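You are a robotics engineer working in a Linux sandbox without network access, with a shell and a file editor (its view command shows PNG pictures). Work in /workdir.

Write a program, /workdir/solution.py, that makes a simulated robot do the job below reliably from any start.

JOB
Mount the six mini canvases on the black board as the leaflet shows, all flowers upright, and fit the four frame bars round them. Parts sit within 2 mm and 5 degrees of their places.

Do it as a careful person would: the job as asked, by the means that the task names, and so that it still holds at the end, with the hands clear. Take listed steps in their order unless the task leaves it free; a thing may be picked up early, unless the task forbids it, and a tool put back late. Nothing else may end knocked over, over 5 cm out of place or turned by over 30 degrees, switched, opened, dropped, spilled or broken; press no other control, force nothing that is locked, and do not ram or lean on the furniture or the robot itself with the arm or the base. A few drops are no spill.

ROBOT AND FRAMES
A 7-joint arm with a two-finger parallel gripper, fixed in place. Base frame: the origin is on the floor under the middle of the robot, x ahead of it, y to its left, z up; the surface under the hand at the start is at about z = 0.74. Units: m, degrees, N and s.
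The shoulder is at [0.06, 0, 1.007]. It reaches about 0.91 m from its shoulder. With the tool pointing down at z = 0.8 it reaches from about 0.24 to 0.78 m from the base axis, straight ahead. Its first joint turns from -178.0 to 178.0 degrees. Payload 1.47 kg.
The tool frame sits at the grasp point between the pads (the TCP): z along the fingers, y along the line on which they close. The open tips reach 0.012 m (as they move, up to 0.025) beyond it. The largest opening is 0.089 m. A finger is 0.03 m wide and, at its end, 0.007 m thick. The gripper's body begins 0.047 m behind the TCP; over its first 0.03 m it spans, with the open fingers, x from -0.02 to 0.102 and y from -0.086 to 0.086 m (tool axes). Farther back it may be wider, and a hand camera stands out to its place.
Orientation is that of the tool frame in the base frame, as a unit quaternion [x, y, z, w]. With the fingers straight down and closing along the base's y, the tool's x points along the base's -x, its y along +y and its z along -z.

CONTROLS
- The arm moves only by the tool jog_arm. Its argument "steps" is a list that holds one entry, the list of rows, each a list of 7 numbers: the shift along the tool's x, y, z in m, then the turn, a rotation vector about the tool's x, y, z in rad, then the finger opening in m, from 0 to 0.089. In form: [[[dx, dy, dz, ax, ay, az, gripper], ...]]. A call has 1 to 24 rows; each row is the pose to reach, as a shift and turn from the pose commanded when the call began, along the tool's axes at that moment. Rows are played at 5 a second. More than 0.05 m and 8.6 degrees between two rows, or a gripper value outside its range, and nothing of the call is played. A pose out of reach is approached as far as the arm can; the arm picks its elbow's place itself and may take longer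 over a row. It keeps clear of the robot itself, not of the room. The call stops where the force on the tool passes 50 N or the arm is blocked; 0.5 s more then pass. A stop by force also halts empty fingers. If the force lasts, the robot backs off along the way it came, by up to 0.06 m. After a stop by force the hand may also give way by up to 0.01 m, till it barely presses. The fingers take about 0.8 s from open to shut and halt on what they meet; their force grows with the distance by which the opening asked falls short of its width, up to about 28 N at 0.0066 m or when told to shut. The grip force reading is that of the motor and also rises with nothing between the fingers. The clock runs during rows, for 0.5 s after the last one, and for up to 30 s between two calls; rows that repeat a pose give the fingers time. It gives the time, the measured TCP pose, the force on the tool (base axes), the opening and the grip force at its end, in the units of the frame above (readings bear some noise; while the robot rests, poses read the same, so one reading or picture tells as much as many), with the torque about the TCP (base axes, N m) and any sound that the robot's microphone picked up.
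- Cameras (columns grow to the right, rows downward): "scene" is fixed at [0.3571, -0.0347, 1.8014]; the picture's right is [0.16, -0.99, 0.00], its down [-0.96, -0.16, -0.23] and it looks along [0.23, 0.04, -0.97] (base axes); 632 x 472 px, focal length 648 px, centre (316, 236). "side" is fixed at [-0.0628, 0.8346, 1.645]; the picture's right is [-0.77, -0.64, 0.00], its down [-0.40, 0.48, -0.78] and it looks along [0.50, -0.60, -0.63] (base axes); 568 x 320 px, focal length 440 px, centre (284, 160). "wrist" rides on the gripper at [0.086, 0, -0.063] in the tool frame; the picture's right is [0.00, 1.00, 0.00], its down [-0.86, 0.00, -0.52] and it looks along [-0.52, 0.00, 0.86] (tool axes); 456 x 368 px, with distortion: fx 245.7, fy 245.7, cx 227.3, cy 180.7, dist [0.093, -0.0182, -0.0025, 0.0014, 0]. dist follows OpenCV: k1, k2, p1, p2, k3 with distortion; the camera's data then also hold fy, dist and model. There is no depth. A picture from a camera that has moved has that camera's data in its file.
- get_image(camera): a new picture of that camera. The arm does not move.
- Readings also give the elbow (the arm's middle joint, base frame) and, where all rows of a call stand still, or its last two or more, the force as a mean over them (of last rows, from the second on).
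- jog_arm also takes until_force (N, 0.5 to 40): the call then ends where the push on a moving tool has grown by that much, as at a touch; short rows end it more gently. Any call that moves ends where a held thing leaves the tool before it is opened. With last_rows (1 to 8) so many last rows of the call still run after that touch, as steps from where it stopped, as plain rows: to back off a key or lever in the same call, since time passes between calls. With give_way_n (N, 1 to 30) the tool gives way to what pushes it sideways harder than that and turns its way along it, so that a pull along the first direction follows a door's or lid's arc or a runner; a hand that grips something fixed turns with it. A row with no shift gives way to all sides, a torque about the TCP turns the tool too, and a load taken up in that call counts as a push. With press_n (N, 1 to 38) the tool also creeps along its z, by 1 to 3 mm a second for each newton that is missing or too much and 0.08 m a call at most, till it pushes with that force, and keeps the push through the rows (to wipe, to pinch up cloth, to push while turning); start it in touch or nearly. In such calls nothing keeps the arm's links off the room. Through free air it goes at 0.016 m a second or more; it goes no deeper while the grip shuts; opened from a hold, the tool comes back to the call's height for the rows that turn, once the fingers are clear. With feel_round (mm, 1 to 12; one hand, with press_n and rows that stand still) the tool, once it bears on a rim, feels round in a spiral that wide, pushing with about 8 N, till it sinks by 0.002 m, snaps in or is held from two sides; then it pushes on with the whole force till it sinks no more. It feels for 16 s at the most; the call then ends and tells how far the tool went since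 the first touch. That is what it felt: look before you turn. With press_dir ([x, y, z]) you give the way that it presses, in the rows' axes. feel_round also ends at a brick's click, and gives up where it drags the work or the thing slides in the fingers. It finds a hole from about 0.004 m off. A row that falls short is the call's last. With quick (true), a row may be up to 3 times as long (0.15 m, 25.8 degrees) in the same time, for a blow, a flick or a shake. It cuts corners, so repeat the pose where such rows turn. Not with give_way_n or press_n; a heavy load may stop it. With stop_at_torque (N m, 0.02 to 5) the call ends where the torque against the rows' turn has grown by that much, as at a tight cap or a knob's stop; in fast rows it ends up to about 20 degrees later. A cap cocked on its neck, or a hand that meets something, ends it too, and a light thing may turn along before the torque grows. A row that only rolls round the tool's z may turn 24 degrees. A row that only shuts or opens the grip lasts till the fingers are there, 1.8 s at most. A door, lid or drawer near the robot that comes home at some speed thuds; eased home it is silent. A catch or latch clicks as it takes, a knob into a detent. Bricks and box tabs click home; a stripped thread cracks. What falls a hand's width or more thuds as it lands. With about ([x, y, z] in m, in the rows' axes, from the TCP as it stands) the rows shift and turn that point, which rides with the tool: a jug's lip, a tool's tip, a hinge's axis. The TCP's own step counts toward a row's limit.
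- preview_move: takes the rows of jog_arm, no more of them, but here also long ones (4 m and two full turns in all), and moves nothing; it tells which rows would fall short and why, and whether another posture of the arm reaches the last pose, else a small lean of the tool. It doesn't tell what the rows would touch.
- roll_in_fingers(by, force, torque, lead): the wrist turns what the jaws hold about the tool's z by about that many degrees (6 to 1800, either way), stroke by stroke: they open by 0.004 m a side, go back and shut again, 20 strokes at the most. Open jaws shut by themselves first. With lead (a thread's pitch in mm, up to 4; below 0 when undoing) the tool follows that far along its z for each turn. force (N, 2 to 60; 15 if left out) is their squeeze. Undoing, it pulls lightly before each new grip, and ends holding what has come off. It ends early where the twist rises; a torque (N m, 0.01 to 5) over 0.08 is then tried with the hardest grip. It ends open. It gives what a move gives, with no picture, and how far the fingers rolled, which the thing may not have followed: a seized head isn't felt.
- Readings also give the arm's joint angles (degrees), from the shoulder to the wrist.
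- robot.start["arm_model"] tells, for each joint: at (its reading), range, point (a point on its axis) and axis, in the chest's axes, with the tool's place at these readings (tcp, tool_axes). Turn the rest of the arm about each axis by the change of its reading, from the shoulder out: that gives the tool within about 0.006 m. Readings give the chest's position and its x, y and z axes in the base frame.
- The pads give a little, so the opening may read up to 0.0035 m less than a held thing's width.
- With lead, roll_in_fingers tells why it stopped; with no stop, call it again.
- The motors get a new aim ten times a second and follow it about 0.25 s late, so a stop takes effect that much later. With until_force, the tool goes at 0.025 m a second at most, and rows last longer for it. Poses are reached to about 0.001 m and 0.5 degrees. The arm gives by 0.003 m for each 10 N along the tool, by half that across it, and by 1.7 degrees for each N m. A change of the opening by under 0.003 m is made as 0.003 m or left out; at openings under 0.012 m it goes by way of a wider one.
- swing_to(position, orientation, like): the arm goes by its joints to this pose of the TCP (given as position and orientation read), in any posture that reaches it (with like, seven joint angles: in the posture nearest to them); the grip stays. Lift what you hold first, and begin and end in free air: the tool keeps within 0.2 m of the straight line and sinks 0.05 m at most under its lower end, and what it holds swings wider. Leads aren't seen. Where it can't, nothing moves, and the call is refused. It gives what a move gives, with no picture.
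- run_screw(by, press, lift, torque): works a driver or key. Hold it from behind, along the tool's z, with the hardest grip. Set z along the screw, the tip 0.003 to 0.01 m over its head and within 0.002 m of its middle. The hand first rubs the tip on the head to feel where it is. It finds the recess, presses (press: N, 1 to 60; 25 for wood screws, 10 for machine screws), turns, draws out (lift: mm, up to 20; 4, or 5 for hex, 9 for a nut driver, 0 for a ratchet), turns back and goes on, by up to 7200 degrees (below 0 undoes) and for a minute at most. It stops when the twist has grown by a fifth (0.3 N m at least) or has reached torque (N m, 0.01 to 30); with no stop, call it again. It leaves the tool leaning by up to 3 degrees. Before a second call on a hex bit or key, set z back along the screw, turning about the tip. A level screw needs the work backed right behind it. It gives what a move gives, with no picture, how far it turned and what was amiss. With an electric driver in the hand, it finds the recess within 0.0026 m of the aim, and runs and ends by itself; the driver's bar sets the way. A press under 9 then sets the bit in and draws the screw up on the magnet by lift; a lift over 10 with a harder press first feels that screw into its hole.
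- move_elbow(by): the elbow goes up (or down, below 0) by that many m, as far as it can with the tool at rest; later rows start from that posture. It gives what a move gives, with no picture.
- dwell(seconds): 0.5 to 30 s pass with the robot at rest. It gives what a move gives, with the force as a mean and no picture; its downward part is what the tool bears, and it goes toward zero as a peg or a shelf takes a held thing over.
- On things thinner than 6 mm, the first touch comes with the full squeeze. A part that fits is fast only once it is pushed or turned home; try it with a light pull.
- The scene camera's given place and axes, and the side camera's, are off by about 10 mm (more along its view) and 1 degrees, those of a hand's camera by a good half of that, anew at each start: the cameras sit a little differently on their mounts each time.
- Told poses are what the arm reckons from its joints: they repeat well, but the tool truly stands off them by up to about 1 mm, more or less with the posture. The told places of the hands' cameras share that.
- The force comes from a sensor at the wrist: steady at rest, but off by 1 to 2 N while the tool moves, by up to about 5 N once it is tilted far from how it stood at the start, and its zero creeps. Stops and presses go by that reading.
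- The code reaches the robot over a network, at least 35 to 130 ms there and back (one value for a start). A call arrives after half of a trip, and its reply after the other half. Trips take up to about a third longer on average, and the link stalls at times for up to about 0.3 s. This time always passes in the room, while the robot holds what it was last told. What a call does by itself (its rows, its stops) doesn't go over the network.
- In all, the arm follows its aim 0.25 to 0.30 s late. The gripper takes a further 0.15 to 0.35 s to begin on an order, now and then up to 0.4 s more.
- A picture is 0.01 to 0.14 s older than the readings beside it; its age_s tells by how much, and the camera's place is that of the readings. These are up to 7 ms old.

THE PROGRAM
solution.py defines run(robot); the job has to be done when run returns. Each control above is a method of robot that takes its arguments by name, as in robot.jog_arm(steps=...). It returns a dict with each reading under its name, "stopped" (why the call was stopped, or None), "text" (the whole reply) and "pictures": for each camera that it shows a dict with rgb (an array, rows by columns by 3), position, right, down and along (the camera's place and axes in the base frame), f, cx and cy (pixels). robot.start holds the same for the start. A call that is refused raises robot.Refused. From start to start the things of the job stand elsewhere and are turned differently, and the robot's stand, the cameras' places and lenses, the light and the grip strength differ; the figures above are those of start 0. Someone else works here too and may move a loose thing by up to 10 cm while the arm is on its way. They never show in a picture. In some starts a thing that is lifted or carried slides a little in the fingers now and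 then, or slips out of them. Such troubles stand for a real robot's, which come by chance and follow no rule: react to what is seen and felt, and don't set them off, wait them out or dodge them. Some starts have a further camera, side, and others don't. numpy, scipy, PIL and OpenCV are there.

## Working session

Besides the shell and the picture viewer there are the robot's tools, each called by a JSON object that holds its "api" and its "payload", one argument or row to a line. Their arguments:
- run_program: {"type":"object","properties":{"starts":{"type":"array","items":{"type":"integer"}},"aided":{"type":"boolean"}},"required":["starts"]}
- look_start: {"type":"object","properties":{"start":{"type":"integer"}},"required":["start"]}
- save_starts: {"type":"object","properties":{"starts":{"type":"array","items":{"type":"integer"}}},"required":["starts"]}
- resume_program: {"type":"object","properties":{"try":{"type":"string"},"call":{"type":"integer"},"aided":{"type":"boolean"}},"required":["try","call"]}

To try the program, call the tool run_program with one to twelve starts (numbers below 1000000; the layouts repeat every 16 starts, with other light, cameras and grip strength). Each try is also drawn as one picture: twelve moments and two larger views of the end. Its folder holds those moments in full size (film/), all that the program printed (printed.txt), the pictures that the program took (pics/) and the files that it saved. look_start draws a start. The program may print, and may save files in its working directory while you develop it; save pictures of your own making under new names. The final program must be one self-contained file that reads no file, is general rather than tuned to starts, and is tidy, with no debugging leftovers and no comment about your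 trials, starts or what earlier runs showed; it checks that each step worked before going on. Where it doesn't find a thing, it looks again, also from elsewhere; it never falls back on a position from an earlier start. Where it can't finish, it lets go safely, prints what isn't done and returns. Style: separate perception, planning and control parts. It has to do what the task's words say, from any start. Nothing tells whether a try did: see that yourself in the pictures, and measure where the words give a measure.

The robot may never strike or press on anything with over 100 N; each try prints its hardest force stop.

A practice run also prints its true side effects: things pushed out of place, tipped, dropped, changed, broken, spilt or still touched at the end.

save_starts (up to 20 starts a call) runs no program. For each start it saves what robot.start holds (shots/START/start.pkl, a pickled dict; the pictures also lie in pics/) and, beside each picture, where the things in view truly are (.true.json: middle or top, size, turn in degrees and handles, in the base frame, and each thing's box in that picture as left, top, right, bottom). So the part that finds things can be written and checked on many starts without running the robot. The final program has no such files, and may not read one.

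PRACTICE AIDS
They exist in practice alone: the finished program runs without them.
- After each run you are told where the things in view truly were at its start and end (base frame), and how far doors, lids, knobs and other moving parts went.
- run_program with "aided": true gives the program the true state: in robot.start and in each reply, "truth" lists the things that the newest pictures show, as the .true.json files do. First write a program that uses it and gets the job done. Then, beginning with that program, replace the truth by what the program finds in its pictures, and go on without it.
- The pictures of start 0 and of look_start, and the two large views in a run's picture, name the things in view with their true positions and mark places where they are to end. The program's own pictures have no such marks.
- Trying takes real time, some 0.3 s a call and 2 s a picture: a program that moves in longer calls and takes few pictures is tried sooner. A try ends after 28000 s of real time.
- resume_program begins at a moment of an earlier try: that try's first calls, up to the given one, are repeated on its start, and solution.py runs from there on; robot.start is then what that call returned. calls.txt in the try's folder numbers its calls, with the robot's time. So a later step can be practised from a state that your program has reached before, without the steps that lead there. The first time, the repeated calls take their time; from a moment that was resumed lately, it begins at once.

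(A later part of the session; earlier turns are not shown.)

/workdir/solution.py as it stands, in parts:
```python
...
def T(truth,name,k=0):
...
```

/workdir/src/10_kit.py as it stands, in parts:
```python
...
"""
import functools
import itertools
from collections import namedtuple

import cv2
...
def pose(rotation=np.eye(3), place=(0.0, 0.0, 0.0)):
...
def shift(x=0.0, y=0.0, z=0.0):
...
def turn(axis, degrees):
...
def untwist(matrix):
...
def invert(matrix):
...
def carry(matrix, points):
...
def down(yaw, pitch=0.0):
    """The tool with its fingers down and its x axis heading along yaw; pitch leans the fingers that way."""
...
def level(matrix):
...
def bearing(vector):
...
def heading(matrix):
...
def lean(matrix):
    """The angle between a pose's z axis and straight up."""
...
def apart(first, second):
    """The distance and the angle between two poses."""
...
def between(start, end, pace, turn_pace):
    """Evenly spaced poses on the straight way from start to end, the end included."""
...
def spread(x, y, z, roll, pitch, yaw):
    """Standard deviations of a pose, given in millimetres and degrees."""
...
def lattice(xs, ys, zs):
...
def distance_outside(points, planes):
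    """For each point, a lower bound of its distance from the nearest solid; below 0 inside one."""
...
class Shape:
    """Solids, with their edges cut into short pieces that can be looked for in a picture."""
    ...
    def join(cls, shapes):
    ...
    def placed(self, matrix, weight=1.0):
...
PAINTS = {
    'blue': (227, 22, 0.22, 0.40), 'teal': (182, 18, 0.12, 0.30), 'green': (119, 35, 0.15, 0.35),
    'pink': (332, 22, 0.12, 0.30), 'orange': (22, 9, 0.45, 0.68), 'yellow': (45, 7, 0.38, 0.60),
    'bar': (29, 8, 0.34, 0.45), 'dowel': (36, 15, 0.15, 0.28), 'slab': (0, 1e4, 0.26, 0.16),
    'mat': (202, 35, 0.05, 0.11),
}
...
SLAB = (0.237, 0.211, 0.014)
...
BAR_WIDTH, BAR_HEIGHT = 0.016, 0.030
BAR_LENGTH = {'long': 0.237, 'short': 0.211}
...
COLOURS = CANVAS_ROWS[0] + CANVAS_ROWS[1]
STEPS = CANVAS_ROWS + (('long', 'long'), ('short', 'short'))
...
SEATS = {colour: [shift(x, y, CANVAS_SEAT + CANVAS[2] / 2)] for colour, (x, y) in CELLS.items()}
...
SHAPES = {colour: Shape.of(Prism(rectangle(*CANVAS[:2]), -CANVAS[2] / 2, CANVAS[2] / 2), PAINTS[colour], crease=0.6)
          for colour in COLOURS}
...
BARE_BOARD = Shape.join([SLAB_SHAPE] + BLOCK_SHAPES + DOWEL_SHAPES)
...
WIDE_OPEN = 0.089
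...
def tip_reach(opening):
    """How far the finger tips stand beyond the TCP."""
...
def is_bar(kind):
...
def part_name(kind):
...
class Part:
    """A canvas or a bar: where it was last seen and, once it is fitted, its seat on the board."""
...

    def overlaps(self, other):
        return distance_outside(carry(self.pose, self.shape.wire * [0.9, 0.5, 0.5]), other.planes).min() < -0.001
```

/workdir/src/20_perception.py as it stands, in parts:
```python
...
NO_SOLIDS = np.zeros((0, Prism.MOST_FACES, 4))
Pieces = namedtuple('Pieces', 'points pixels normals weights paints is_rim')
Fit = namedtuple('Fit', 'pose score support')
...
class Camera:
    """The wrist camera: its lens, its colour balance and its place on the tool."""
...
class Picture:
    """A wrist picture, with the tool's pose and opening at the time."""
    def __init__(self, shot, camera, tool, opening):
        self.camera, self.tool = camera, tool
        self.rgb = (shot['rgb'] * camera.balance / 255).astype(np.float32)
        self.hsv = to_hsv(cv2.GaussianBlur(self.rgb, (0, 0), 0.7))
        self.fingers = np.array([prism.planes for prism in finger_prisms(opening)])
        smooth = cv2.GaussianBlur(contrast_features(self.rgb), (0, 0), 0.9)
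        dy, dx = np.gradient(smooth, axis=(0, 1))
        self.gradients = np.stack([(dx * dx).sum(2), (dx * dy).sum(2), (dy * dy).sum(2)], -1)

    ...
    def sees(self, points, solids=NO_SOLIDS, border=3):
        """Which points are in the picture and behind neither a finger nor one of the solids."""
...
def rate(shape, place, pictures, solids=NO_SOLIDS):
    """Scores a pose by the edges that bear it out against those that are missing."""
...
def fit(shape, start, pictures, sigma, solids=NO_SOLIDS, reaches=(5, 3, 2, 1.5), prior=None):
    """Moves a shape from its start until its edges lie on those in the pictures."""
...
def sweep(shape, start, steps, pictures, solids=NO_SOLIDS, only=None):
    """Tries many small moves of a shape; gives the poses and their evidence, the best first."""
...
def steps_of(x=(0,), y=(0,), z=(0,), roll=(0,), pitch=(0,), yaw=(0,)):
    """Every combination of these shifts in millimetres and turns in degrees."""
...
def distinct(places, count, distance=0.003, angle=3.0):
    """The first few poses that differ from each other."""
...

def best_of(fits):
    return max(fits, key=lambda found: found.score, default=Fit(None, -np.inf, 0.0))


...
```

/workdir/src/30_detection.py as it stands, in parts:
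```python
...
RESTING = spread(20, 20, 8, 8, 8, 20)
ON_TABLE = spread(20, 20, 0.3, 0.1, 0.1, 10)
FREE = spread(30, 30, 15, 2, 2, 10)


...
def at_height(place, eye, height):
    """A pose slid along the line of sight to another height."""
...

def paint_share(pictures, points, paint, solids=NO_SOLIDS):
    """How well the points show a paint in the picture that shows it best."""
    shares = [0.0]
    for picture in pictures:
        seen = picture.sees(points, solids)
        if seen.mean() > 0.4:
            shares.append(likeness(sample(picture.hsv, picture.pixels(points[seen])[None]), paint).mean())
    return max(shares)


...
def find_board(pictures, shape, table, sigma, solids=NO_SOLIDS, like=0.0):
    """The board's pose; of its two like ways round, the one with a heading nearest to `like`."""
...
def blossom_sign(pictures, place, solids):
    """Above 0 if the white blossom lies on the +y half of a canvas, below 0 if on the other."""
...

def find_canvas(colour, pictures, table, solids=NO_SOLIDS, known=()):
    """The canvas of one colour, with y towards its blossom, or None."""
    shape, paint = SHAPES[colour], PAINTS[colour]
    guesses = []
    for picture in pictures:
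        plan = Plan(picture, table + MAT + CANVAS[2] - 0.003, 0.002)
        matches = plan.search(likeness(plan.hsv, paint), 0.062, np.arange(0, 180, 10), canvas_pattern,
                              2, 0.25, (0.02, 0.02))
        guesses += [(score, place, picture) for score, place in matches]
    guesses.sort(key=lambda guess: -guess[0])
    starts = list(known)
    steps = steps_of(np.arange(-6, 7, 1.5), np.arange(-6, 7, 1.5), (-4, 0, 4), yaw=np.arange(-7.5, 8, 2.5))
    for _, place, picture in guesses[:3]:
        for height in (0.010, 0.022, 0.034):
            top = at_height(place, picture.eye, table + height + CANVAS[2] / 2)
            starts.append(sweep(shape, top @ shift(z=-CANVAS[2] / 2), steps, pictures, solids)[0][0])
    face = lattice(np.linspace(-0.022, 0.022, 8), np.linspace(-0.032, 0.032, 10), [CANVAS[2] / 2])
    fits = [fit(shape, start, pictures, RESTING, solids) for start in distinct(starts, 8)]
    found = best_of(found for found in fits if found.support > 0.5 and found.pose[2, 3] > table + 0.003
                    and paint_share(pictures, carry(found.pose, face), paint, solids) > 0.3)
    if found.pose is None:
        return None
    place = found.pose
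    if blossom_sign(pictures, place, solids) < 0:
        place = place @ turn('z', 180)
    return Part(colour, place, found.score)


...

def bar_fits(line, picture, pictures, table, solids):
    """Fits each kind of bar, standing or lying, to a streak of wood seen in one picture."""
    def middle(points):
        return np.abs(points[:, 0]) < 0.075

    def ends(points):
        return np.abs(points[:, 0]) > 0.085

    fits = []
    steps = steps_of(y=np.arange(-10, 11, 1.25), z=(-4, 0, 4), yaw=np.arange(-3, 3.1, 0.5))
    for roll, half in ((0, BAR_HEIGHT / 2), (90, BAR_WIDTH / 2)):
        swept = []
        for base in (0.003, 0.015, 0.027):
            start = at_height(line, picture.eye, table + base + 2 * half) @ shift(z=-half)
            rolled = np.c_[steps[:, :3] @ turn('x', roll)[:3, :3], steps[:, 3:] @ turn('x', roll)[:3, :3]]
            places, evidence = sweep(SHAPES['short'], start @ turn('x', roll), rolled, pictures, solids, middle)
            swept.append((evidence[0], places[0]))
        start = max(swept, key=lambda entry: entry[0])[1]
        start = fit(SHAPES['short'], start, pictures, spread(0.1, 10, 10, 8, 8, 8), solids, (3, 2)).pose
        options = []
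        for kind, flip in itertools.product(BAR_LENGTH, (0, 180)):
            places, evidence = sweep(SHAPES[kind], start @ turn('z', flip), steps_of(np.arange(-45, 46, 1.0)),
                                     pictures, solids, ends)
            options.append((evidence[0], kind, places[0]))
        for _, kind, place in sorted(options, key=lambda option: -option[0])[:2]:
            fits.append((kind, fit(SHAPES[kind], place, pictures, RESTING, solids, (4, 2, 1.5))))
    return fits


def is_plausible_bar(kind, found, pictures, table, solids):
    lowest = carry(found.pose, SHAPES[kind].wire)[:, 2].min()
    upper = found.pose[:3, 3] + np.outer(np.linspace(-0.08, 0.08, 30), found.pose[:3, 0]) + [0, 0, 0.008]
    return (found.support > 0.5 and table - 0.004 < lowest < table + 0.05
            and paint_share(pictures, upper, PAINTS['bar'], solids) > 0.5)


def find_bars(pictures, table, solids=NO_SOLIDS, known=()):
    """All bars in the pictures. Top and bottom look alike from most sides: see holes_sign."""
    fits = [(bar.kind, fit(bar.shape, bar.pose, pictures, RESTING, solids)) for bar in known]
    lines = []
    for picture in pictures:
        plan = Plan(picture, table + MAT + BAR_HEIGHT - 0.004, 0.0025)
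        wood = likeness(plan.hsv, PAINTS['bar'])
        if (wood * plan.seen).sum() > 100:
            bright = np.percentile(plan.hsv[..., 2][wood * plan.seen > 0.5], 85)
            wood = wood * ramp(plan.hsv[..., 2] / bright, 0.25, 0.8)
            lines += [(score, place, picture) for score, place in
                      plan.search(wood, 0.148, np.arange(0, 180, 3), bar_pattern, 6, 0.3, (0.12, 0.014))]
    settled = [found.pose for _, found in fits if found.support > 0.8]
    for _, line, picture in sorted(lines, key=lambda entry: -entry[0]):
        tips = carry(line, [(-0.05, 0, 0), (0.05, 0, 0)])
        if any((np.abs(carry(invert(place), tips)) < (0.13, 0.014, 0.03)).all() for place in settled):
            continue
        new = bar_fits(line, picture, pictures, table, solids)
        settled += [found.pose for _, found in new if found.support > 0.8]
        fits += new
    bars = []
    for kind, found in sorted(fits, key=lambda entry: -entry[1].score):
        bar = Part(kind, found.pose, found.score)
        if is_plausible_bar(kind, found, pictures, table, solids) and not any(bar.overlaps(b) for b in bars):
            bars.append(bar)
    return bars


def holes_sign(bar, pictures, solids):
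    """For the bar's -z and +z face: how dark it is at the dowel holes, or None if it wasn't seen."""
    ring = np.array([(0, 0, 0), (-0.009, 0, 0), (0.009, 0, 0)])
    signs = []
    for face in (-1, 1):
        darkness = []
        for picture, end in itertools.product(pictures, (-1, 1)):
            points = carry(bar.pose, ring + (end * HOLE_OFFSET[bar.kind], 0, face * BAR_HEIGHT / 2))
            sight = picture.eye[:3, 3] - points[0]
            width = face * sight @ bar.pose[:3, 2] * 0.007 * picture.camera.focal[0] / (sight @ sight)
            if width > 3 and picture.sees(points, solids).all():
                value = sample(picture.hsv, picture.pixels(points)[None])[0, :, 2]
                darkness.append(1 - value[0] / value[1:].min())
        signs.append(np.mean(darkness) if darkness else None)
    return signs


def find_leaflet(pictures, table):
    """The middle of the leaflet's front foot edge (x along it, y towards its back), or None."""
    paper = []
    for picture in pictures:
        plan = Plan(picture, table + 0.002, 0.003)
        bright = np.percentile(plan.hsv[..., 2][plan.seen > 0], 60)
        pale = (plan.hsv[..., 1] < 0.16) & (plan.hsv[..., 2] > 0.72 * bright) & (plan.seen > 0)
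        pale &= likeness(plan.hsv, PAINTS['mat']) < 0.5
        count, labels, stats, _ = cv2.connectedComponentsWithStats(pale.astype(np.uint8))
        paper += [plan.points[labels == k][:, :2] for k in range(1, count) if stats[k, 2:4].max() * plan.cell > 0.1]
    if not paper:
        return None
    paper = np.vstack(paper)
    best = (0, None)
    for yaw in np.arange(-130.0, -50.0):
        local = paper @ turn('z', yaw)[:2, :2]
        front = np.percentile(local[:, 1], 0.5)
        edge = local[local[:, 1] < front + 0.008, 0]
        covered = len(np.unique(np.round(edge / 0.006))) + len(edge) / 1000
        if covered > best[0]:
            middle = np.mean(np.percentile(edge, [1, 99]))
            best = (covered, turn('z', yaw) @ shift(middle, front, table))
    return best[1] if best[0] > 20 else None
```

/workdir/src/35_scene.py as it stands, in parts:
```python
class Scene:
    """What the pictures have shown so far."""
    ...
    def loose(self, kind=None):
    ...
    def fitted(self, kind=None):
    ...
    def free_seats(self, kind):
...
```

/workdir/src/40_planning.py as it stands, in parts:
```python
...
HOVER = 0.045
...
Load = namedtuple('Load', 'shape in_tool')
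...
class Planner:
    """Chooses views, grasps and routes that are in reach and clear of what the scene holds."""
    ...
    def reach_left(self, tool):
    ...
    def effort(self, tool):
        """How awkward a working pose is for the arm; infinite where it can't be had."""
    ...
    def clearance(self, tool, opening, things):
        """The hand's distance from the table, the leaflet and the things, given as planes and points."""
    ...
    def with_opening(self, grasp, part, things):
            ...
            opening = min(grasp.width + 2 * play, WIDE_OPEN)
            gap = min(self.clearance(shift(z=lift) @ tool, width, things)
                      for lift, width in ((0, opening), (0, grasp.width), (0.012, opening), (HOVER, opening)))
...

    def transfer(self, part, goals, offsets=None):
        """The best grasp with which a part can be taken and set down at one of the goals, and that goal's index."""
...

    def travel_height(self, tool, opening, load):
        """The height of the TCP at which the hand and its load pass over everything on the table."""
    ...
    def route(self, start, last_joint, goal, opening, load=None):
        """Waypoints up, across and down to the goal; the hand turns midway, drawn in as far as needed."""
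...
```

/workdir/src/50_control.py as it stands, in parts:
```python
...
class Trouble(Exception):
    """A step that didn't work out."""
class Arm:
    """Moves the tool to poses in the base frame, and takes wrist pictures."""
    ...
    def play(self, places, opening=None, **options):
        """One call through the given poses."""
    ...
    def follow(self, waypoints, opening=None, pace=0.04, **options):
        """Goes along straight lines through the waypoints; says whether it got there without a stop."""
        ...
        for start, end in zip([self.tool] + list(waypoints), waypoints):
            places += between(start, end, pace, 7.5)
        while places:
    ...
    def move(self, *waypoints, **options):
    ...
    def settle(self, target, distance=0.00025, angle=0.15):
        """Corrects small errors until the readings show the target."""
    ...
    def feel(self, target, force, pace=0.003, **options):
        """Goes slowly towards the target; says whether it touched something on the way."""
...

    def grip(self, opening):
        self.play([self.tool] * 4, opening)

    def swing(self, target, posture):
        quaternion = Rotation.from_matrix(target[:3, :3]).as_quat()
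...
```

```bash
cd /workdir; cat >> src/35_scene.py <<'E'
E
python3 - <<'E'
s=open('src/35_scene.py').read().rstrip()+'''

    def loose_solids(self):
        return np.concatenate([NO_SOLIDS] + [part.planes for part in self.loose()])

    def board_shape(self):
        back = invert(self.board)
        return Shape.join([BARE_BOARD] + [part.shape.placed(back @ part.pose, 0.6) for part in self.fitted()])

    def move_board(self, place):
        for part in self.fitted():
            part.pose = place @ invert(self.board) @ part.pose
        self.board = place

    def track_board(self, pictures):
        """Follows the board over a few millimetres; says whether it is still there."""
        start = shift(z=self.table + SLAB[2] - self.board[2, 3]) @ level(self.board)
        found = track(self.board_shape(), start, pictures, ON_TABLE, self.loose_solids(),
                      steps_of(range(-10, 11, 2), range(-10, 11, 2), yaw=range(-4, 5)))
        if found.support > 0.65:
            self.move_board(found.pose)
        return found.support > 0.65

    def locate_board(self, pictures):
        """Looks for the board anywhere in the pictures; says whether it was found."""
        if not self.track_board(pictures):
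            found = find_board(pictures, self.board_shape(), self.table, ON_TABLE, self.loose_solids(),
                               heading(self.board))
            if found.pose is None:
                return False
            self.move_board(found.pose)
        return True

    def update(self, pictures, focus=None):
        """Brings the loose parts up to date: drops those that are gone and looks for those that are missing."""
        for part in self.loose():
            solids = self.things(without=part)[0]
            if max(picture.sees(part.wire).mean() for picture in pictures) > 0.85 or part is focus:
                found = fit(part.shape, part.pose, pictures, RESTING, solids)
                part.pose, part.score = found.pose, found.score
                if found.support < 0.7:
                    self.parts.remove(part)
        for colour in COLOURS:
            if not any(part.kind == colour for part in self.parts):
                canvas = find_canvas(colour, pictures, self.table, self.things()[0])
                self.parts += [canvas] if canvas else []
        if focus in self.parts and is_bar(focus.kind):
            self.parts.remove(focus)
            self.add_bars(identify_bar(focus.pose, pictures, self.things()[0]), pictures)
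        if sum(is_bar(part.kind) for part in self.parts) < 4:
            known = [part.pose for part in self.parts if is_bar(part.kind)]
            self.add_bars(find_bars(pictures, self.table, self.things()[0], known), pictures)
        for part in self.loose():
            if max(picture.sees(part.wire).mean() for picture in pictures) > 0.85:
                part.pose = right_way_round(part, pictures, self.things(without=part)[0])

    def add_bars(self, fits, pictures):
        for kind, found in sorted(fits, key=lambda entry: -entry[1].score):
            bar = Part(kind, found.pose, found.score)
            if (sum(is_bar(part.kind) for part in self.parts) < 4 and not any(map(bar.overlaps, self.parts))
                    and is_plausible_bar(kind, found, pictures, self.table, self.things()[0])):
                self.parts.append(bar)

    def seat_under(self, part):
        """The free seat in which a part sits, if any."""
        for seat in self.free_seats(part.kind):
            distance, angle = apart(self.board @ seat, part.pose)
            if distance < 0.0019 and angle < 3.5:
                return seat
        return None

    def confirm(self, part, pictures):
        """Measures a part afresh and notes whether it sits in a seat."""
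        part.seat = None
        solids = self.things(without=part)[0]
        found = fit(part.shape, part.pose, pictures, RESTING, solids)
        if found.support > 0.6:
            part.pose = found.pose
            part.pose = right_way_round(part, pictures, solids)
            part.seat = self.seat_under(part)
        return part.seat is not None


'''
open('src/35_scene.py','w').write(s)

s=open('src/20_perception.py').read()
s=s.replace('''def best_of(fits)''','''def track(shape, start, pictures, sigma, solids, steps):
    """Fits a shape from where it was, and from the best of the steps round that place if it may have moved."""
    fits = [fit(shape, start, pictures, sigma, solids)]
    if fits[0].support < 0.9:
        starts = distinct(sweep(shape, start, steps, pictures, solids)[0], 3)
        fits += [fit(shape, place, pictures, sigma, solids) for place in starts]
    return best_of(fits)


def best_of(fits)''')
open('src/20_perception.py','w').write(s)

s=open('src/30_detection.py').read()
s=s.replace("ON_TABLE = spread(20, 20, 0.3, 0.1, 0.1, 10)","ON_TABLE = spread(20, 20, 0.7, 0.15, 0.15, 10)")
s=s.replace('''def find_canvas(colour, pictures, table, solids=NO_SOLIDS, known=()):
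    """The canvas of one colour, with y towards its blossom, or None."""''','''def find_canvas(colour, pictures, table, solids=NO_SOLIDS):
    """The canvas of one colour, or None."""''')
s=s.replace("    starts = list(known)\n","    starts = []\n")
s=s.replace('''    if found.pose is None:
        return None
    place = found.pose
    if blossom_sign(pictures, place, solids) < 0:
        place = place @ turn('z', 180)
    return Part(colour, place, found.score)
''','''    return None if found.pose is None else Part(colour, found.pose, found.score)
''')
a=s.index('def bar_fits'); b=s.index('def is_plausible_bar')
s=s[:a]+'''def identify_bar(start, pictures, solids):
    """Fits each kind of bar, mitred either way, along the line of a pose; gives pairs of kind and fit."""
    options = []
    for kind, flip in itertools.product(BAR_LENGTH, (0, 180)):
        places, evidence = sweep(SHAPES[kind], start @ turn('z', flip), steps_of(np.arange(-45, 46, 1.0)),
                                 pictures, solids, lambda points: np.abs(points[:, 0]) > 0.085)
        options.append((evidence[0], kind, places[0]))
    return [(kind, fit(SHAPES[kind], place, pictures, RESTING, solids, (4, 2, 1.5)))
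            for _, kind, place in sorted(options, key=lambda option: -option[0])[:3]]


def bar_fits(line, picture, pictures, table, solids):
    """Fits bars, standing or lying, to a streak of wood seen in one picture."""
    fits = []
    steps = steps_of(y=np.arange(-10, 11, 1.25), z=(-4, 0, 4), yaw=np.arange(-3, 3.1, 0.5))
    for roll, half in ((0, BAR_HEIGHT / 2), (90, BAR_WIDTH / 2)):
        swept = []
        rolled = np.c_[steps[:, :3] @ turn('x', roll)[:3, :3], steps[:, 3:] @ turn('x', roll)[:3, :3]]
        for base in (0.003, 0.015, 0.027):
            start = at_height(line, picture.eye, table + base + 2 * half) @ shift(z=-half) @ turn('x', roll)
            places, evidence = sweep(SHAPES['short'], start, rolled, pictures, solids,
                                     lambda points: np.abs(points[:, 0]) < 0.075)
            swept.append((evidence[0], places[0]))
        start = max(swept, key=lambda entry: entry[0])[1]
        start = fit(SHAPES['short'], start, pictures, spread(0.1, 10, 10, 8, 8, 8), solids, (3, 2)).pose
        fits += identify_bar(start, pictures, solids)
    return fits


'''+s[b:]
s=s.replace('''def find_bars(pictures, table, solids=NO_SOLIDS, known=()):
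    """All bars in the pictures. Top and bottom look alike from most sides: see holes_sign."""
    fits = [(bar.kind, fit(bar.shape, bar.pose, pictures, RESTING, solids)) for bar in known]
    lines = []''','''def find_bars(pictures, table, solids, known):
    """Fits bars to the streaks of wood in the pictures, apart from those at the known poses."""
    fits, lines, settled = [], [], list(known)''')
s=s.replace("    settled = [found.pose for _, found in fits if found.support > 0.8]\n","")
a=s.index("    bars = []\n"); b=s.index('def holes_sign')
s=s[:a]+"    return fits\n\n\n"+s[b:]
s=s.replace('def holes_sign','def hole_darkness')
s=s.replace('''def find_leaflet''','''def right_way_round(part, pictures, solids):
    """Of the two poses in which a part has the same outline, the one that fits its blossom or its holes."""
    if not is_bar(part.kind):
        return part.pose @ turn('z', 180 * (blossom_sign(pictures, part.pose, solids) < 0))
    under, over = (0.0 if dark is None else dark - 0.25 for dark in hole_darkness(part, pictures, solids))
    return part.pose @ turn('y', 180 * (over > under))


def find_leaflet''')
open('src/30_detection.py','w').write(s)

s=open('src/10_kit.py').read()
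s=s.replace('''    def overlaps(self''','''    def raised(self, height):
        """A shift away from the face on which the part rests."""
        return shift(*(self.pose @ self.rest()[0])[:3, 2] * height)

    def overlaps(self''')
s=s.replace("    'mat': (202, 35, 0.05, 0.11),","    'mat': (202, 35, 0.05, 0.11), 'table': (38, 10, 0.12, 0.20),")
open('src/10_kit.py','w').write(s)
s=open('src/40_planning.py').read()
s=s.replace("gap = min(self.clearance(shift(z=lift) @ tool, width, things)","gap = min(self.clearance(part.raised(lift) @ tool, width, things)")
open('src/40_planning.py','w').write(s)
s=open('src/50_control.py').read()
s=s.replace('''    def grip(self, opening):
        self.play([self.tool] * 4, opening)
''','''    def bear_down(self, force):
        """Creeps straight down until the tool pushes with that force."""
        self.play([self.tool] * 6, press_n=force, press_dir=[*map(float, -self.tool[2, :3])])

    def grip(self, opening):
        self.play([self.tool] * 2, opening)
''')
open('src/50_control.py','w').write(s)
E
cat > src/60_job.py <<'E'
# ======================================================================================
# The job
# ======================================================================================

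FACING_OUT = (0, -10, 0, 110, 0, 30, 0)
SURVEY_RADIUS, SURVEY_DISTANCE = 0.60, 0.33
SURVEY_BEARINGS = (-33, -22, -11, 0, 11, 22, 33)
CALIBRATION_VIEWS = ((0, 36), (-80, 24), (-60, -8), (0, -10), (60, -8), (80, 24))
NUDGES = ((0, 0), (0, 0), (0, 1.2), (0, -1.2), (1.2, 0), (-1.2, 0))
MOST_SETBACKS = 9


class Job:
    def __init__(self, robot):
        self.arm = Arm(robot)
        self.scene = Scene()
        chest = pose(np.array(robot.start['chest axes']).T, robot.start['chest position'])
        self.planner = Planner(carry(chest, robot.start['arm_model']['point'][1]), self.scene)
        self.held = None
        self.in_tool = None
        self.overview = []

    # Moving and looking

    def travel(self, goal, opening=None):
        """Takes the hand and its load to a pose in free air."""
        arm = self.arm
        load = self.held and Load(self.held.shape, self.in_tool)
        way = self.planner.route(arm.tool, arm.joints[6], goal, arm.opening if opening is None else opening, load)
        try:
            arm.move(*way, goal, opening=opening)
        finally:
            self.note_load()

    def note_load(self):
        if self.held:
            self.held.pose = self.arm.tool @ self.in_tool

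    def take_views(self, target, distance, asides=((0, 0, 0),), **options):
        pictures = []
        for aside in asides:
            view = self.planner.view(np.array(target), distance, self.arm.camera.mount, aside, **options)
            if view is not None:
                self.travel(view, None if self.held else WIDE_OPEN)
                pictures.append(self.arm.look())
        return pictures

    def take_overview(self, radius=SURVEY_RADIUS):
        bearings = sorted(SURVEY_BEARINGS, reverse=bearing(self.arm.tool[:3, 3]) > 0)
        self.overview = [picture for angle in bearings for picture in self.take_views(
            carry(turn('z', angle), (radius, 0, self.scene.table)), SURVEY_DISTANCE)]
        return self.overview

    def prepare(self):
        """Turns the hand's camera outwards, finds the leaflet and the board, and calibrates the camera."""
        arm, scene = self.arm, self.scene
        arm.swing(shift(0.5, 0, scene.table + 0.27) @ down(0, 38), FACING_OUT)
        pictures = [arm.look()]
        scene.leaflet = find_leaflet(pictures, scene.table)
        for attempt in range(5):
            board = find_board(pictures, BARE_BOARD, scene.table, FREE).pose
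            if board is not None and self.calibrate(board):
                return
            pictures = self.take_overview(SURVEY_RADIUS - 0.1 * (attempt % 2))
        raise Trouble('the board was not found')

    def calibrate(self, board):
        scene, camera = self.scene, self.arm.camera
        pictures, sightings = [], []
        for yaw, pitch in CALIBRATION_VIEWS:
            for picture in self.take_views(board[:3, 3], 0.24, yaw=yaw, pitch=pitch):
                seen = find_board([picture], BARE_BOARD, scene.table, FREE, like=heading(board)).pose
                if seen is not None:
                    board = seen
                    pictures.append(picture)
                    sightings.append(invert(picture.eye) @ seen)
        if len(pictures) < 4:
            return False
        mount, board, agrees = calibrate(pictures, sightings)
        if agrees:
            camera.mount, camera.mount_doubt = mount, 0.003
            scene.board = board @ turn('z', 180 * (board[0, 1] < 0))
            scene.table = board[2, 3] - SLAB[2]
        return agrees

    def survey(self, radius=SURVEY_RADIUS):
        """Looks over the whole work place."""
        scene = self.scene
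        pictures = self.take_overview(radius)
        leaflet = find_leaflet(pictures, scene.table)
        scene.leaflet = scene.leaflet if leaflet is None else leaflet
        scene.locate_board(pictures)
        scene.update(pictures)

    def find_board_again(self):
        """Looks at the board from above, and from farther off if it isn't where it was."""
        middle = self.scene.board[:3, 3]
        for distance, aside in ((0.28, (0, 0, 0)), (0.36, (0, 0.08, 0)), (0.36, (-0.08, -0.08, 0))):
            pictures = self.take_views(middle, distance, [aside])
            self.note_load()
            if pictures and self.scene.locate_board(pictures):
                return pictures
        raise Trouble('the board is not to be seen')

    def inspect(self, kind):
        """Finds a loose part of a kind and measures it from close by; gives it and the pictures."""
        scene = self.scene
        for attempt in range(6):
            if not scene.loose(kind):
                self.survey(SURVEY_RADIUS - 0.15 * (attempt % 2))
            likely = scene.loose(kind) or [part for part in scene.loose() if is_bar(kind) and is_bar(part.kind)]
            if not likely:
                continue
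            part = min(likely, key=lambda other: (not other.is_upright, np.linalg.norm(other.pose[:2, 3])))
            part = part if part.kind == kind else likely[attempt % len(likely)]
            aim = part.pose[:3, 3].copy()
            pictures = self.examine(part)
            for part in scene.loose(kind):
                if np.linalg.norm(part.pose[:3, 3] - aim) < 0.03:
                    return part, pictures
        raise Trouble(f'the {part_name(kind)} was not found')

    def examine(self, part):
        across = level(part.pose)[:3, 1] * (0.07 if part.is_upright else 0.12)
        across *= 1 if across @ (self.arm.tool - part.pose)[:3, 3] > 0 else -1
        pictures = self.take_views(part.pose[:3, 3], 0.24 if is_bar(part.kind) else 0.19, [across, -across])
        if not pictures:
            raise Trouble(f'the {part_name(part.kind)} is out of reach')
        self.scene.update(pictures, part)
        return pictures

    # Handling

    def pick(self, part, grasp, pictures):
        arm = self.arm
        self.travel(part.raised(HOVER) @ part.pose @ grasp.hold, grasp.opening)
        picture = arm.look()
        solids = self.scene.things(without=part)[0]
        found = fit(part.shape, part.pose, pictures + [picture], RESTING, solids)
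        if rate(part.shape, found.pose, [picture], solids).support < 0.5 or apart(found.pose, part.pose)[0] > 0.004:
            raise Trouble(f'the {part_name(part.kind)} is no longer where it was')
        part.pose = found.pose
        target = part.pose @ grasp.hold
        arm.move(part.raised(0.026) @ target)
        arm.settle(part.raised(0.026) @ target, 0.0005, 0.3)
        if arm.feel(target, 4):
            arm.bear_down(2)
            if apart(arm.tool, target)[0] > 0.004:
                raise Trouble(f'something is in the way of the fingers at the {part_name(part.kind)}')
        else:
            arm.settle(target, 0.0005, 0.3)
        arm.grip(grasp.width - 0.01 if grasp.width > 0.025 else 0.0)
        if abs(arm.opening - grasp.width) > 0.004:
            raise Trouble(f'the fingers did not close on the {part_name(part.kind)}')
        self.held, self.in_tool = part, invert(arm.tool) @ part.pose
        arm.move(shift(z=0.02) @ arm.tool, pace=0.01)

    def check_load(self):
        """Measures how the part sits in the fingers; gives the picture."""
        part, picture = self.held, self.arm.look()
        self.note_load()
        found = find_held(part, picture)
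        if found.support < 0.5 or not self.arm.holds():
            raise Trouble(f'the {part_name(part.kind)} is not in the fingers as it should be')
        part.pose, self.in_tool = found.pose, invert(picture.tool) @ found.pose
        return picture

    def release(self, play=0.0025):
        """Opens the fingers a little and takes them straight up."""
        self.note_load()
        self.arm.grip(self.arm.opening + 2 * play)
        self.held = None
        self.arm.move(shift(z=0.025) @ self.arm.tool, pace=0.008)

    def align(self, seat, height):
        """Brings the held part over its seat, by pictures that show both; gives the tool's pose for seating it."""
        scene = self.scene
        for _ in range(5):
            goal = scene.board @ seat @ invert(self.in_tool)
            if not self.planner.can_seat(goal, self.arm.opening, self.held):
                raise Trouble(f'the {part_name(self.held.kind)} cannot be put in its place as it is held')
            if apart(self.arm.tool, shift(z=height) @ goal)[0] > 0.03:
                self.travel(shift(z=max(height, 0.03)) @ goal)
            else:
                self.arm.move(shift(z=height) @ goal, shift(z=height) @ goal, pace=0.01)
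            if not scene.track_board([self.check_load()]):
                self.find_board_again()
                continue
            goal = scene.board @ seat @ invert(self.in_tool)
            if np.all(np.array(apart(self.arm.tool, shift(z=height) @ goal)) < (0.003, 2.0)):
                return goal
        raise Trouble(f'the {part_name(self.held.kind)} did not come to rest over its place')

    def insert(self, seat):
        """Lowers the held part onto its block or dowels; where it meets their top, it tries close by."""
        arm, part = self.arm, self.held
        self.align(seat, 0.032)
        for nudge in NUDGES:
            goal = self.align(seat, 0.014)
            goal = shift(*self.scene.board[:3, :2] @ nudge / 1000) @ goal
            arm.settle(shift(z=0.013) @ goal)
            if arm.feel(goal, 5, pace=0.002):
                arm.bear_down(4)
            if arm.tool[2, 3] < goal[2, 3] + 0.003 and arm.holds():
                break
            arm.move(shift(z=goal[2, 3] + 0.014 - arm.tool[2, 3]) @ arm.tool, pace=0.005)
        else:
            raise Trouble(f'the {part_name(part.kind)} does not go home')
        self.release()
        arm.move(shift(z=0.035) @ arm.tool, shift(z=0.035) @ arm.tool, opening=WIDE_OPEN)
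        pictures = [arm.look()]
        part.pose = self.scene.board @ seat
        self.scene.track_board(pictures)
        if not self.scene.confirm(part, pictures):
            raise Trouble(f'the {part_name(part.kind)} does not seem to sit in its place')

    def set_down(self, place):
        goal = place @ invert(self.in_tool)
        self.travel(shift(z=0.03) @ goal)
        if self.arm.feel(shift(z=-0.02) @ goal, 3):
            self.arm.bear_down(2)
        self.release(0.004)

    # The steps

    def mount(self, kind):
        """Takes one step towards having a part of a kind in its place."""
        scene = self.scene
        part, pictures = self.inspect(kind)
        part.seat = scene.seat_under(part)
        if part.seat is not None:
            return
        if not part.is_upright:
            raise Trouble('lying')
        seats = scene.free_seats(kind)
        grasp, index = self.planner.transfer(part, [scene.board @ seat for seat in seats])
        if grasp is None:
            raise Trouble('no grasp')
        self.pick(part, grasp, pictures)
        self.insert(seats[index])

    def next_kind(self):
        for step in STEPS:
            for kind in step:
                if self.scene.free_seats(kind):
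                    return kind
        return None

    def check_result(self):
        """Measures every part on the board once more; says whether all of them sit in their places."""
        scene = self.scene
        self.find_board_again()
        pictures = self.take_views(scene.board[:3, 3], 0.26, [(0, 0.07, 0), (-0.06, 0, 0), (0, -0.07, 0)])
        return scene.track_board(pictures) and all([scene.confirm(part, pictures) for part in scene.fitted()])

    def free_hand(self):
        """Puts down whatever the hand holds and takes it up, clear of the work."""
        arm = self.arm
        self.note_load()
        if self.held and arm.holds():
            arm.follow([shift(z=0.02) @ arm.tool], pace=0.01)
            self.set_down(self.planner.free_place(self.held, self.overview, invert(self.in_tool)))
        elif self.held:
            self.held.pose = shift(z=self.scene.table + 0.015 - self.held.pose[2, 3]) @ self.held.pose
            self.held = None
        elif arm.holds():
            arm.grip(arm.opening + 0.005)
        arm.follow([shift(z=max(self.scene.table + 0.11 - arm.tool[2, 3], 0.0)) @ arm.tool], pace=0.02)

    def assemble(self):
        setbacks = collections.Counter()
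        self.prepare()
        self.survey()
        while True:
            kind = self.next_kind()
            setbacks[kind] += 1
            if setbacks[kind] > MOST_SETBACKS:
                raise Trouble('too many attempts')
            try:
                if kind is not None:
                    self.mount(kind)
                elif self.check_result():
                    return
            except Trouble as trouble:
                print(f'Trying again: {trouble}.')
                self.free_hand()


def run(robot):
    job = Job(robot)
    try:
        job.assemble()
        print('Done: the six canvases and the four frame bars sit in their places.')
    except (Trouble, robot.Refused) as trouble:
        missing = [part_name(kind) for kind in SEATS for _ in job.scene.free_seats(kind)]
        print(f'Stopped: {trouble}. Not done: {", ".join(missing) or "the last check"}.')
        job.free_hand()
E
python3 - <<'E'
s=open('/workdir/src/10_kit.py').read()
s=s.replace('import functools\n','import collections\nimport functools\n').replace('from collections import namedtuple\n','')
open('/workdir/src/10_kit.py','w').write(s)
import re
for f in ('20_perception','40_planning'):
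    s=open(f'/workdir/src/{f}.py').read(); s=s.replace('= namedtuple(','= collections.namedtuple('); open(f'/workdir/src/{f}.py','w').write(s)
s=open('/workdir/src/50_control.py').read()
s=s.replace('''    def swing(self''','''    def holds(self):
        return self.opening > self.asked + 0.004

    def swing(self''')
s=s.replace('''            places += between(start, end, pace, 7.5)''','''            places += between(start, end, pace, 7.5)''')
open('/workdir/src/50_control.py','w').write(s)
s=open('/workdir/src/30_detection.py').read()
s=s.replace('''def find_leaflet''','''def find_held(part, picture):
    """Fits a part in the fingers, where it may have slid or swung between the pads."""
    in_tool = invert(picture.tool) @ part.pose
    pads = picture.tool @ shift(z=tip_reach(picture.opening) - 0.005)
    shape = part.shape.placed(invert(pads) @ picture.tool @ in_tool)
    steps = steps_of(np.arange(-16, 17, 2), z=np.arange(-4, 13, 2), pitch=np.arange(-21, 22, 3))
    found = track(shape, pads, [picture], BETWEEN_PADS, NO_SOLIDS, steps)
    return found._replace(pose=found.pose @ invert(pads) @ part.pose)


def find_leaflet''')
s=s.replace("FREE = spread(30, 30, 15, 2, 2, 10)","FREE = spread(30, 30, 15, 2, 2, 10)\nBETWEEN_PADS = spread(4, 1, 2, 0.3, 3, 1)")
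open('/workdir/src/30_detection.py','w').write(s)
s=open('/workdir/src/20_perception.py').read()
s=s.replace("self.camera, self.tool = camera, tool","self.camera, self.tool, self.opening = camera, tool, opening")
open('/workdir/src/20_perception.py','w').write(s)
s=open('/workdir/src/40_planning.py').read()
s=s.replace('''    def travel_height(self''','''    def can_seat(self, tool, width, part):
        things = self.scene.things(without=part)
        return self.reach_left(tool) > 0.001 and self.clearance(tool, width, things) > -0.001

    def free_places(self, part, pictures):
        """Places on the bare table, within easy reach, where a part can rest as it does now."""
        rest, size = part.rest()
        solids = self.scene.things(without=part)[0]
        room = lattice(np.linspace(-1, 1, 15) * (size[0] / 2 + 0.025), np.linspace(-1, 1, 7) * (size[1] / 2 + 0.03), [0])
        places = []
        for radius, angle in itertools.product((0.40, 0.46, 0.35, 0.52), (0, -12, 12, -24, 24, -36, 36)):
            for yaw in (90, -90, 0, 180):
                foot = turn('z', angle) @ shift(radius, 0, self.scene.table) @ turn('z', yaw)
                points = carry(foot, room)
                if (distance_outside(points + [0, 0, 0.01], solids).min() > 0.004
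                        and paint_share(pictures, points, PAINTS['table'], least_seen=0.97) > 0.9):
                    places.append(foot @ shift(z=size[2] / 2) @ invert(rest))
        return places

    def free_place(self, part, pictures, hold):
        """The free place that is easiest to reach with the part as it is held."""
        return min(self.free_places(part, pictures), default=None,
                   key=lambda place: self.effort(place @ hold) + 2 * apart(place, part.pose)[0])

    def travel_height(self''')
open('/workdir/src/40_planning.py','w').write(s)
s=open('/workdir/src/30_detection.py').read()
s=s.replace("def paint_share(pictures, points, paint, solids=NO_SOLIDS):","def paint_share(pictures, points, paint, solids=NO_SOLIDS, least_seen=0.4):").replace("if seen.mean() > 0.4:","if seen.mean() > least_seen:")
open('/workdir/src/30_detection.py','w').write(s)
E
cat > dev/hook.py <<'E'
# ---- dev hooks
import pickle,time,traceback
np.set_printoptions(precision=2,suppress=True,linewidth=200)
DBG=dict(n=0,truth={},tag='',calls=0,job=None)
def _log(*a): open('log.txt','a').write(' '.join(str(x) for x in a)+'\n')
_read=Arm.read
def read(s,rep):
    _read(s,rep); s.last=rep; DBG['calls']+=1
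    if rep.get('stopped'): _log('   stop',DBG['calls']-1,rep['stopped'][:90],s.tool[:3,3]*1000,s.force)
Arm.read=read
def look(s):
    rep=s.robot.get_image(camera='wrist'); shot=rep['pictures']['wrist']; DBG['n']+=1; DBG['calls']+=1
    s.camera=s.camera or Camera(shot,s.tool); j=DBG['job']
    state=None if j is None else dict(board=j.scene.board,table=j.scene.table,leaflet=j.scene.leaflet,parts=[(p.kind,p.pose,None if p.seat is None else [x is p.seat for x in SEATS[p.kind]].index(True),p is j.held) for p in j.scene.parts],in_tool=j.in_tool)
    pickle.dump(dict(shot=shot,tool=s.tool,opening=s.opening,truth=rep.get('truth'),mount=s.camera.mount,balance=s.camera.balance,state=state,call=DBG['calls']-1,joints=s.joints),open(f'p{DBG["n"]:03d}_{DBG["tag"]}.pkl','wb'))
    if rep.get('truth'): DBG['truth']=rep['truth']
    return Picture(shot,s.camera,s.tool,s.opening)
Arm.look=look
def terr(T,name,sym=360):
    c=[t for t in DBG['truth'] if t['name'].startswith(name) and 'yaw' in t and 'board' not in t['name'][-5:] or t['name']=='backing board'==name]
    c=[t for t in c if 'yaw' in t and 'towel' not in t['name']]
    if not c: return ''
    t=min(c,key=lambda t:np.linalg.norm(T[:3,3]-t['centre']))
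    return np.r_[(T[:3,3]-t['centre'])*1000,(heading(T)-t['yaw']+sym/2)%sym-sym/2,lean(T)-t['tilt']].round(1)
def ps(T): return 'None' if T is None else '(%.1f %.1f %.1f y%.1f t%.1f)'%(*T[:3,3]*1000,heading(T),lean(T))
def wrapm(cls,name,after=None,tag=True):
    f=getattr(cls,name)
    def g(s,*a,**k):
        old=DBG['tag']; t0=time.process_time()
        if tag: DBG['tag']=name; _log(name,'call',DBG['calls']-1,'pic',DBG['n']+1,*[x.kind if isinstance(x,Part) else x for x in a if isinstance(x,(str,Part,float))])
        try: r=f(s,*a,**k)
        except Trouble as e:
            if tag: _log('  TROUBLE',name,e)
            raise
        finally: DBG['tag']=old
        if after: after(s,r,*a,**k)
        return r
    setattr(cls,name,g)
def sp(p): return f'{p.kind}{ps(p.pose)} s{p.score:.0f} {terr(p.pose,p.kind)}'
_init=Job.__init__
def init(s,robot): _init(s,robot); DBG['job']=s
Job.__init__=init
wrapm(Job,'calibrate',lambda s,r,*a:_log('  ->',r,ps(s.scene.board),terr(s.scene.board,'backing board',180) if r else '',s.arm.camera.mount[:3,3]*1000,'leaflet',ps(s.scene.leaflet)))
wrapm(Job,'survey',lambda s,r,*a:_log('  ->',ps(s.scene.board),'leaflet',ps(s.scene.leaflet),*['\n    '+sp(p) for p in s.scene.loose()]))
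wrapm(Job,'inspect',lambda s,r,*a:_log('  ->',sp(r[0])))
wrapm(Job,'pick',lambda s,r,p,g,*a:_log('  ->',sp(p),'open %.1f w %.1f pitch %.0f cost %.1f'%(g.opening*1e3,s.arm.opening*1e3,180-lean(s.arm.tool),g.cost),'j',s.arm.joints.round()))
for n in ('examine','insert','find_board_again','check_result','free_hand','set_down','align'): wrapm(Job,n)
for n in ('pull_board','turn_over','park','topple'):
    if hasattr(Job,n): wrapm(Job,n)
wrapm(Job,'release',lambda s,r,*a:_log('  -> tool',ps(s.arm.tool)))
_fh=find_held
def find_held(part,pic):
    r=_fh(part,pic); d=untwist(invert(part.pose)@r.pose); _log('   held sup %.2f'%r.support,d[:3]*1e3,np.degrees(d[3:]),terr(r.pose,part.kind)); return r
_tr=track
def track(shape,start,pictures,sigma,solids,steps):
    r=_tr(shape,start,pictures,sigma,solids,steps)
    if sigma is ON_TABLE: d=untwist(invert(DBG['job'].scene.board)@r.pose); _log('   board sup %.2f'%r.support,d[:3]*1e3,np.degrees(d[3:]))
    return r
def aft(s,r,p,*a):
    d=min((untwist(invert(s.board@x)@p.pose) for x in SEATS[p.kind]),key=lambda d:np.linalg.norm(d[:3])); _log('   confirm',p.kind,r,d[:3]*1e3,np.degrees(d[3:]),terr(p.pose,p.kind))
wrapm(Scene,'confirm',aft,False)
_run=run
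def run(robot):
    t0=time.process_time()
    try: _run(robot)
    except Exception: _log(traceback.format_exc()); raise
    print('pics',DBG['n'],'cpu %.0f'%(time.process_time()-t0))
E
cd dev; python3 build.py hook.py; python3 -c "import prog"; wc -l ../solution.py
```

```text
1614 ../solution.py
```

{"api": "run_program", "payload": {
  "starts": [1],
  "aided": true
}}

```text
start 1: the program ran to its end; ended at 488 s after 348 calls; force stops 0; side effects: none; picture: runs/011_start1/film.png
truly, at the start (base frame, m): backing board middle [0.578, -0.009, 0.753], turned -170.0 degrees; blue mini canvas middle [0.669, 0.285, 0.753], turned -93.0 degrees; teal mini canvas middle [0.557, 0.183, 0.753], turned 63.0 degrees; green mini canvas middle [0.673, 0.365, 0.753], turned -95.0 degrees; yellow mini canvas middle [0.462, 0.299, 0.747], turned -103.0 degrees; orange mini canvas middle [0.573, 0.37, 0.753], turned 85.0 degrees; pink mini canvas middle [0.692, 0.199, 0.753], turned 116.0 degrees; long frame bar middle [0.541, -0.189, 0.761], turned 177.0 degrees; short frame bar middle [0.61, -0.233, 0.761], turned 179.0 degrees; long frame bar middle [0.609, -0.283, 0.761], turned -1.0 degrees; short frame bar middle [0.58, -0.327, 0.761], turned -179.0 degrees; mini canvas board middle [0.62, 0.288, 0.743], turned -93.0 degrees
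truly, at the end (base frame, m): backing board middle [0.579, -0.009, 0.753], turned -171.0 degrees; blue mini canvas middle [0.652, -0.041, 0.765], turned -171.0 degrees; teal mini canvas middle [0.586, -0.051, 0.765], turned -170.0 degrees; green mini canvas middle [0.521, -0.062, 0.765], turned -171.0 degrees; yellow mini canvas middle [0.507, 0.023, 0.765], turned -170.0 degrees; orange mini canvas middle [0.572, 0.034, 0.765], turned -171.0 degrees; pink mini canvas middle [0.637, 0.045, 0.765], turned -171.0 degrees; long frame bar middle [0.567, -0.164, 0.754], turned 180.0 degrees; short frame bar middle [0.61, -0.233, 0.761], turned 179.0 degrees; long frame bar middle [0.564, 0.088, 0.769], turned 10.0 degrees; short frame bar middle [0.58, -0.327, 0.761], turned -179.0 degrees; frame bar board middle [0.609, -0.258, 0.743], turned -91.0 degrees; float frame leaflet middle [0.877, 0.003, 0.873], turned -86.0 degrees; mini canvas board middle [0.62, 0.288, 0.743], turned -93.0 degrees
Trying again: the arm was stopped on its way (stopped in row 20: the held thing left the tool; the commanded pose is now the measured one).
Trying again: the blue canvas is no longer where it was.
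Trying again: the yellow canvas is no longer where it was.
Trying again: the arm was stopped on its way (stopped in row 4: the held thing left the tool; the commanded pose is now the measured one).
Trying again: the long frame bar does not seem to sit in its place.
Trying again: lying.
Trying again: lying.
Trying again: lying.
Trying again: lying.
Trying again: lying.
Trying again: lying.
Stopped: too many attempts. Not done: long frame bar, short frame bar, short frame bar.
pics 90 cpu 34
```

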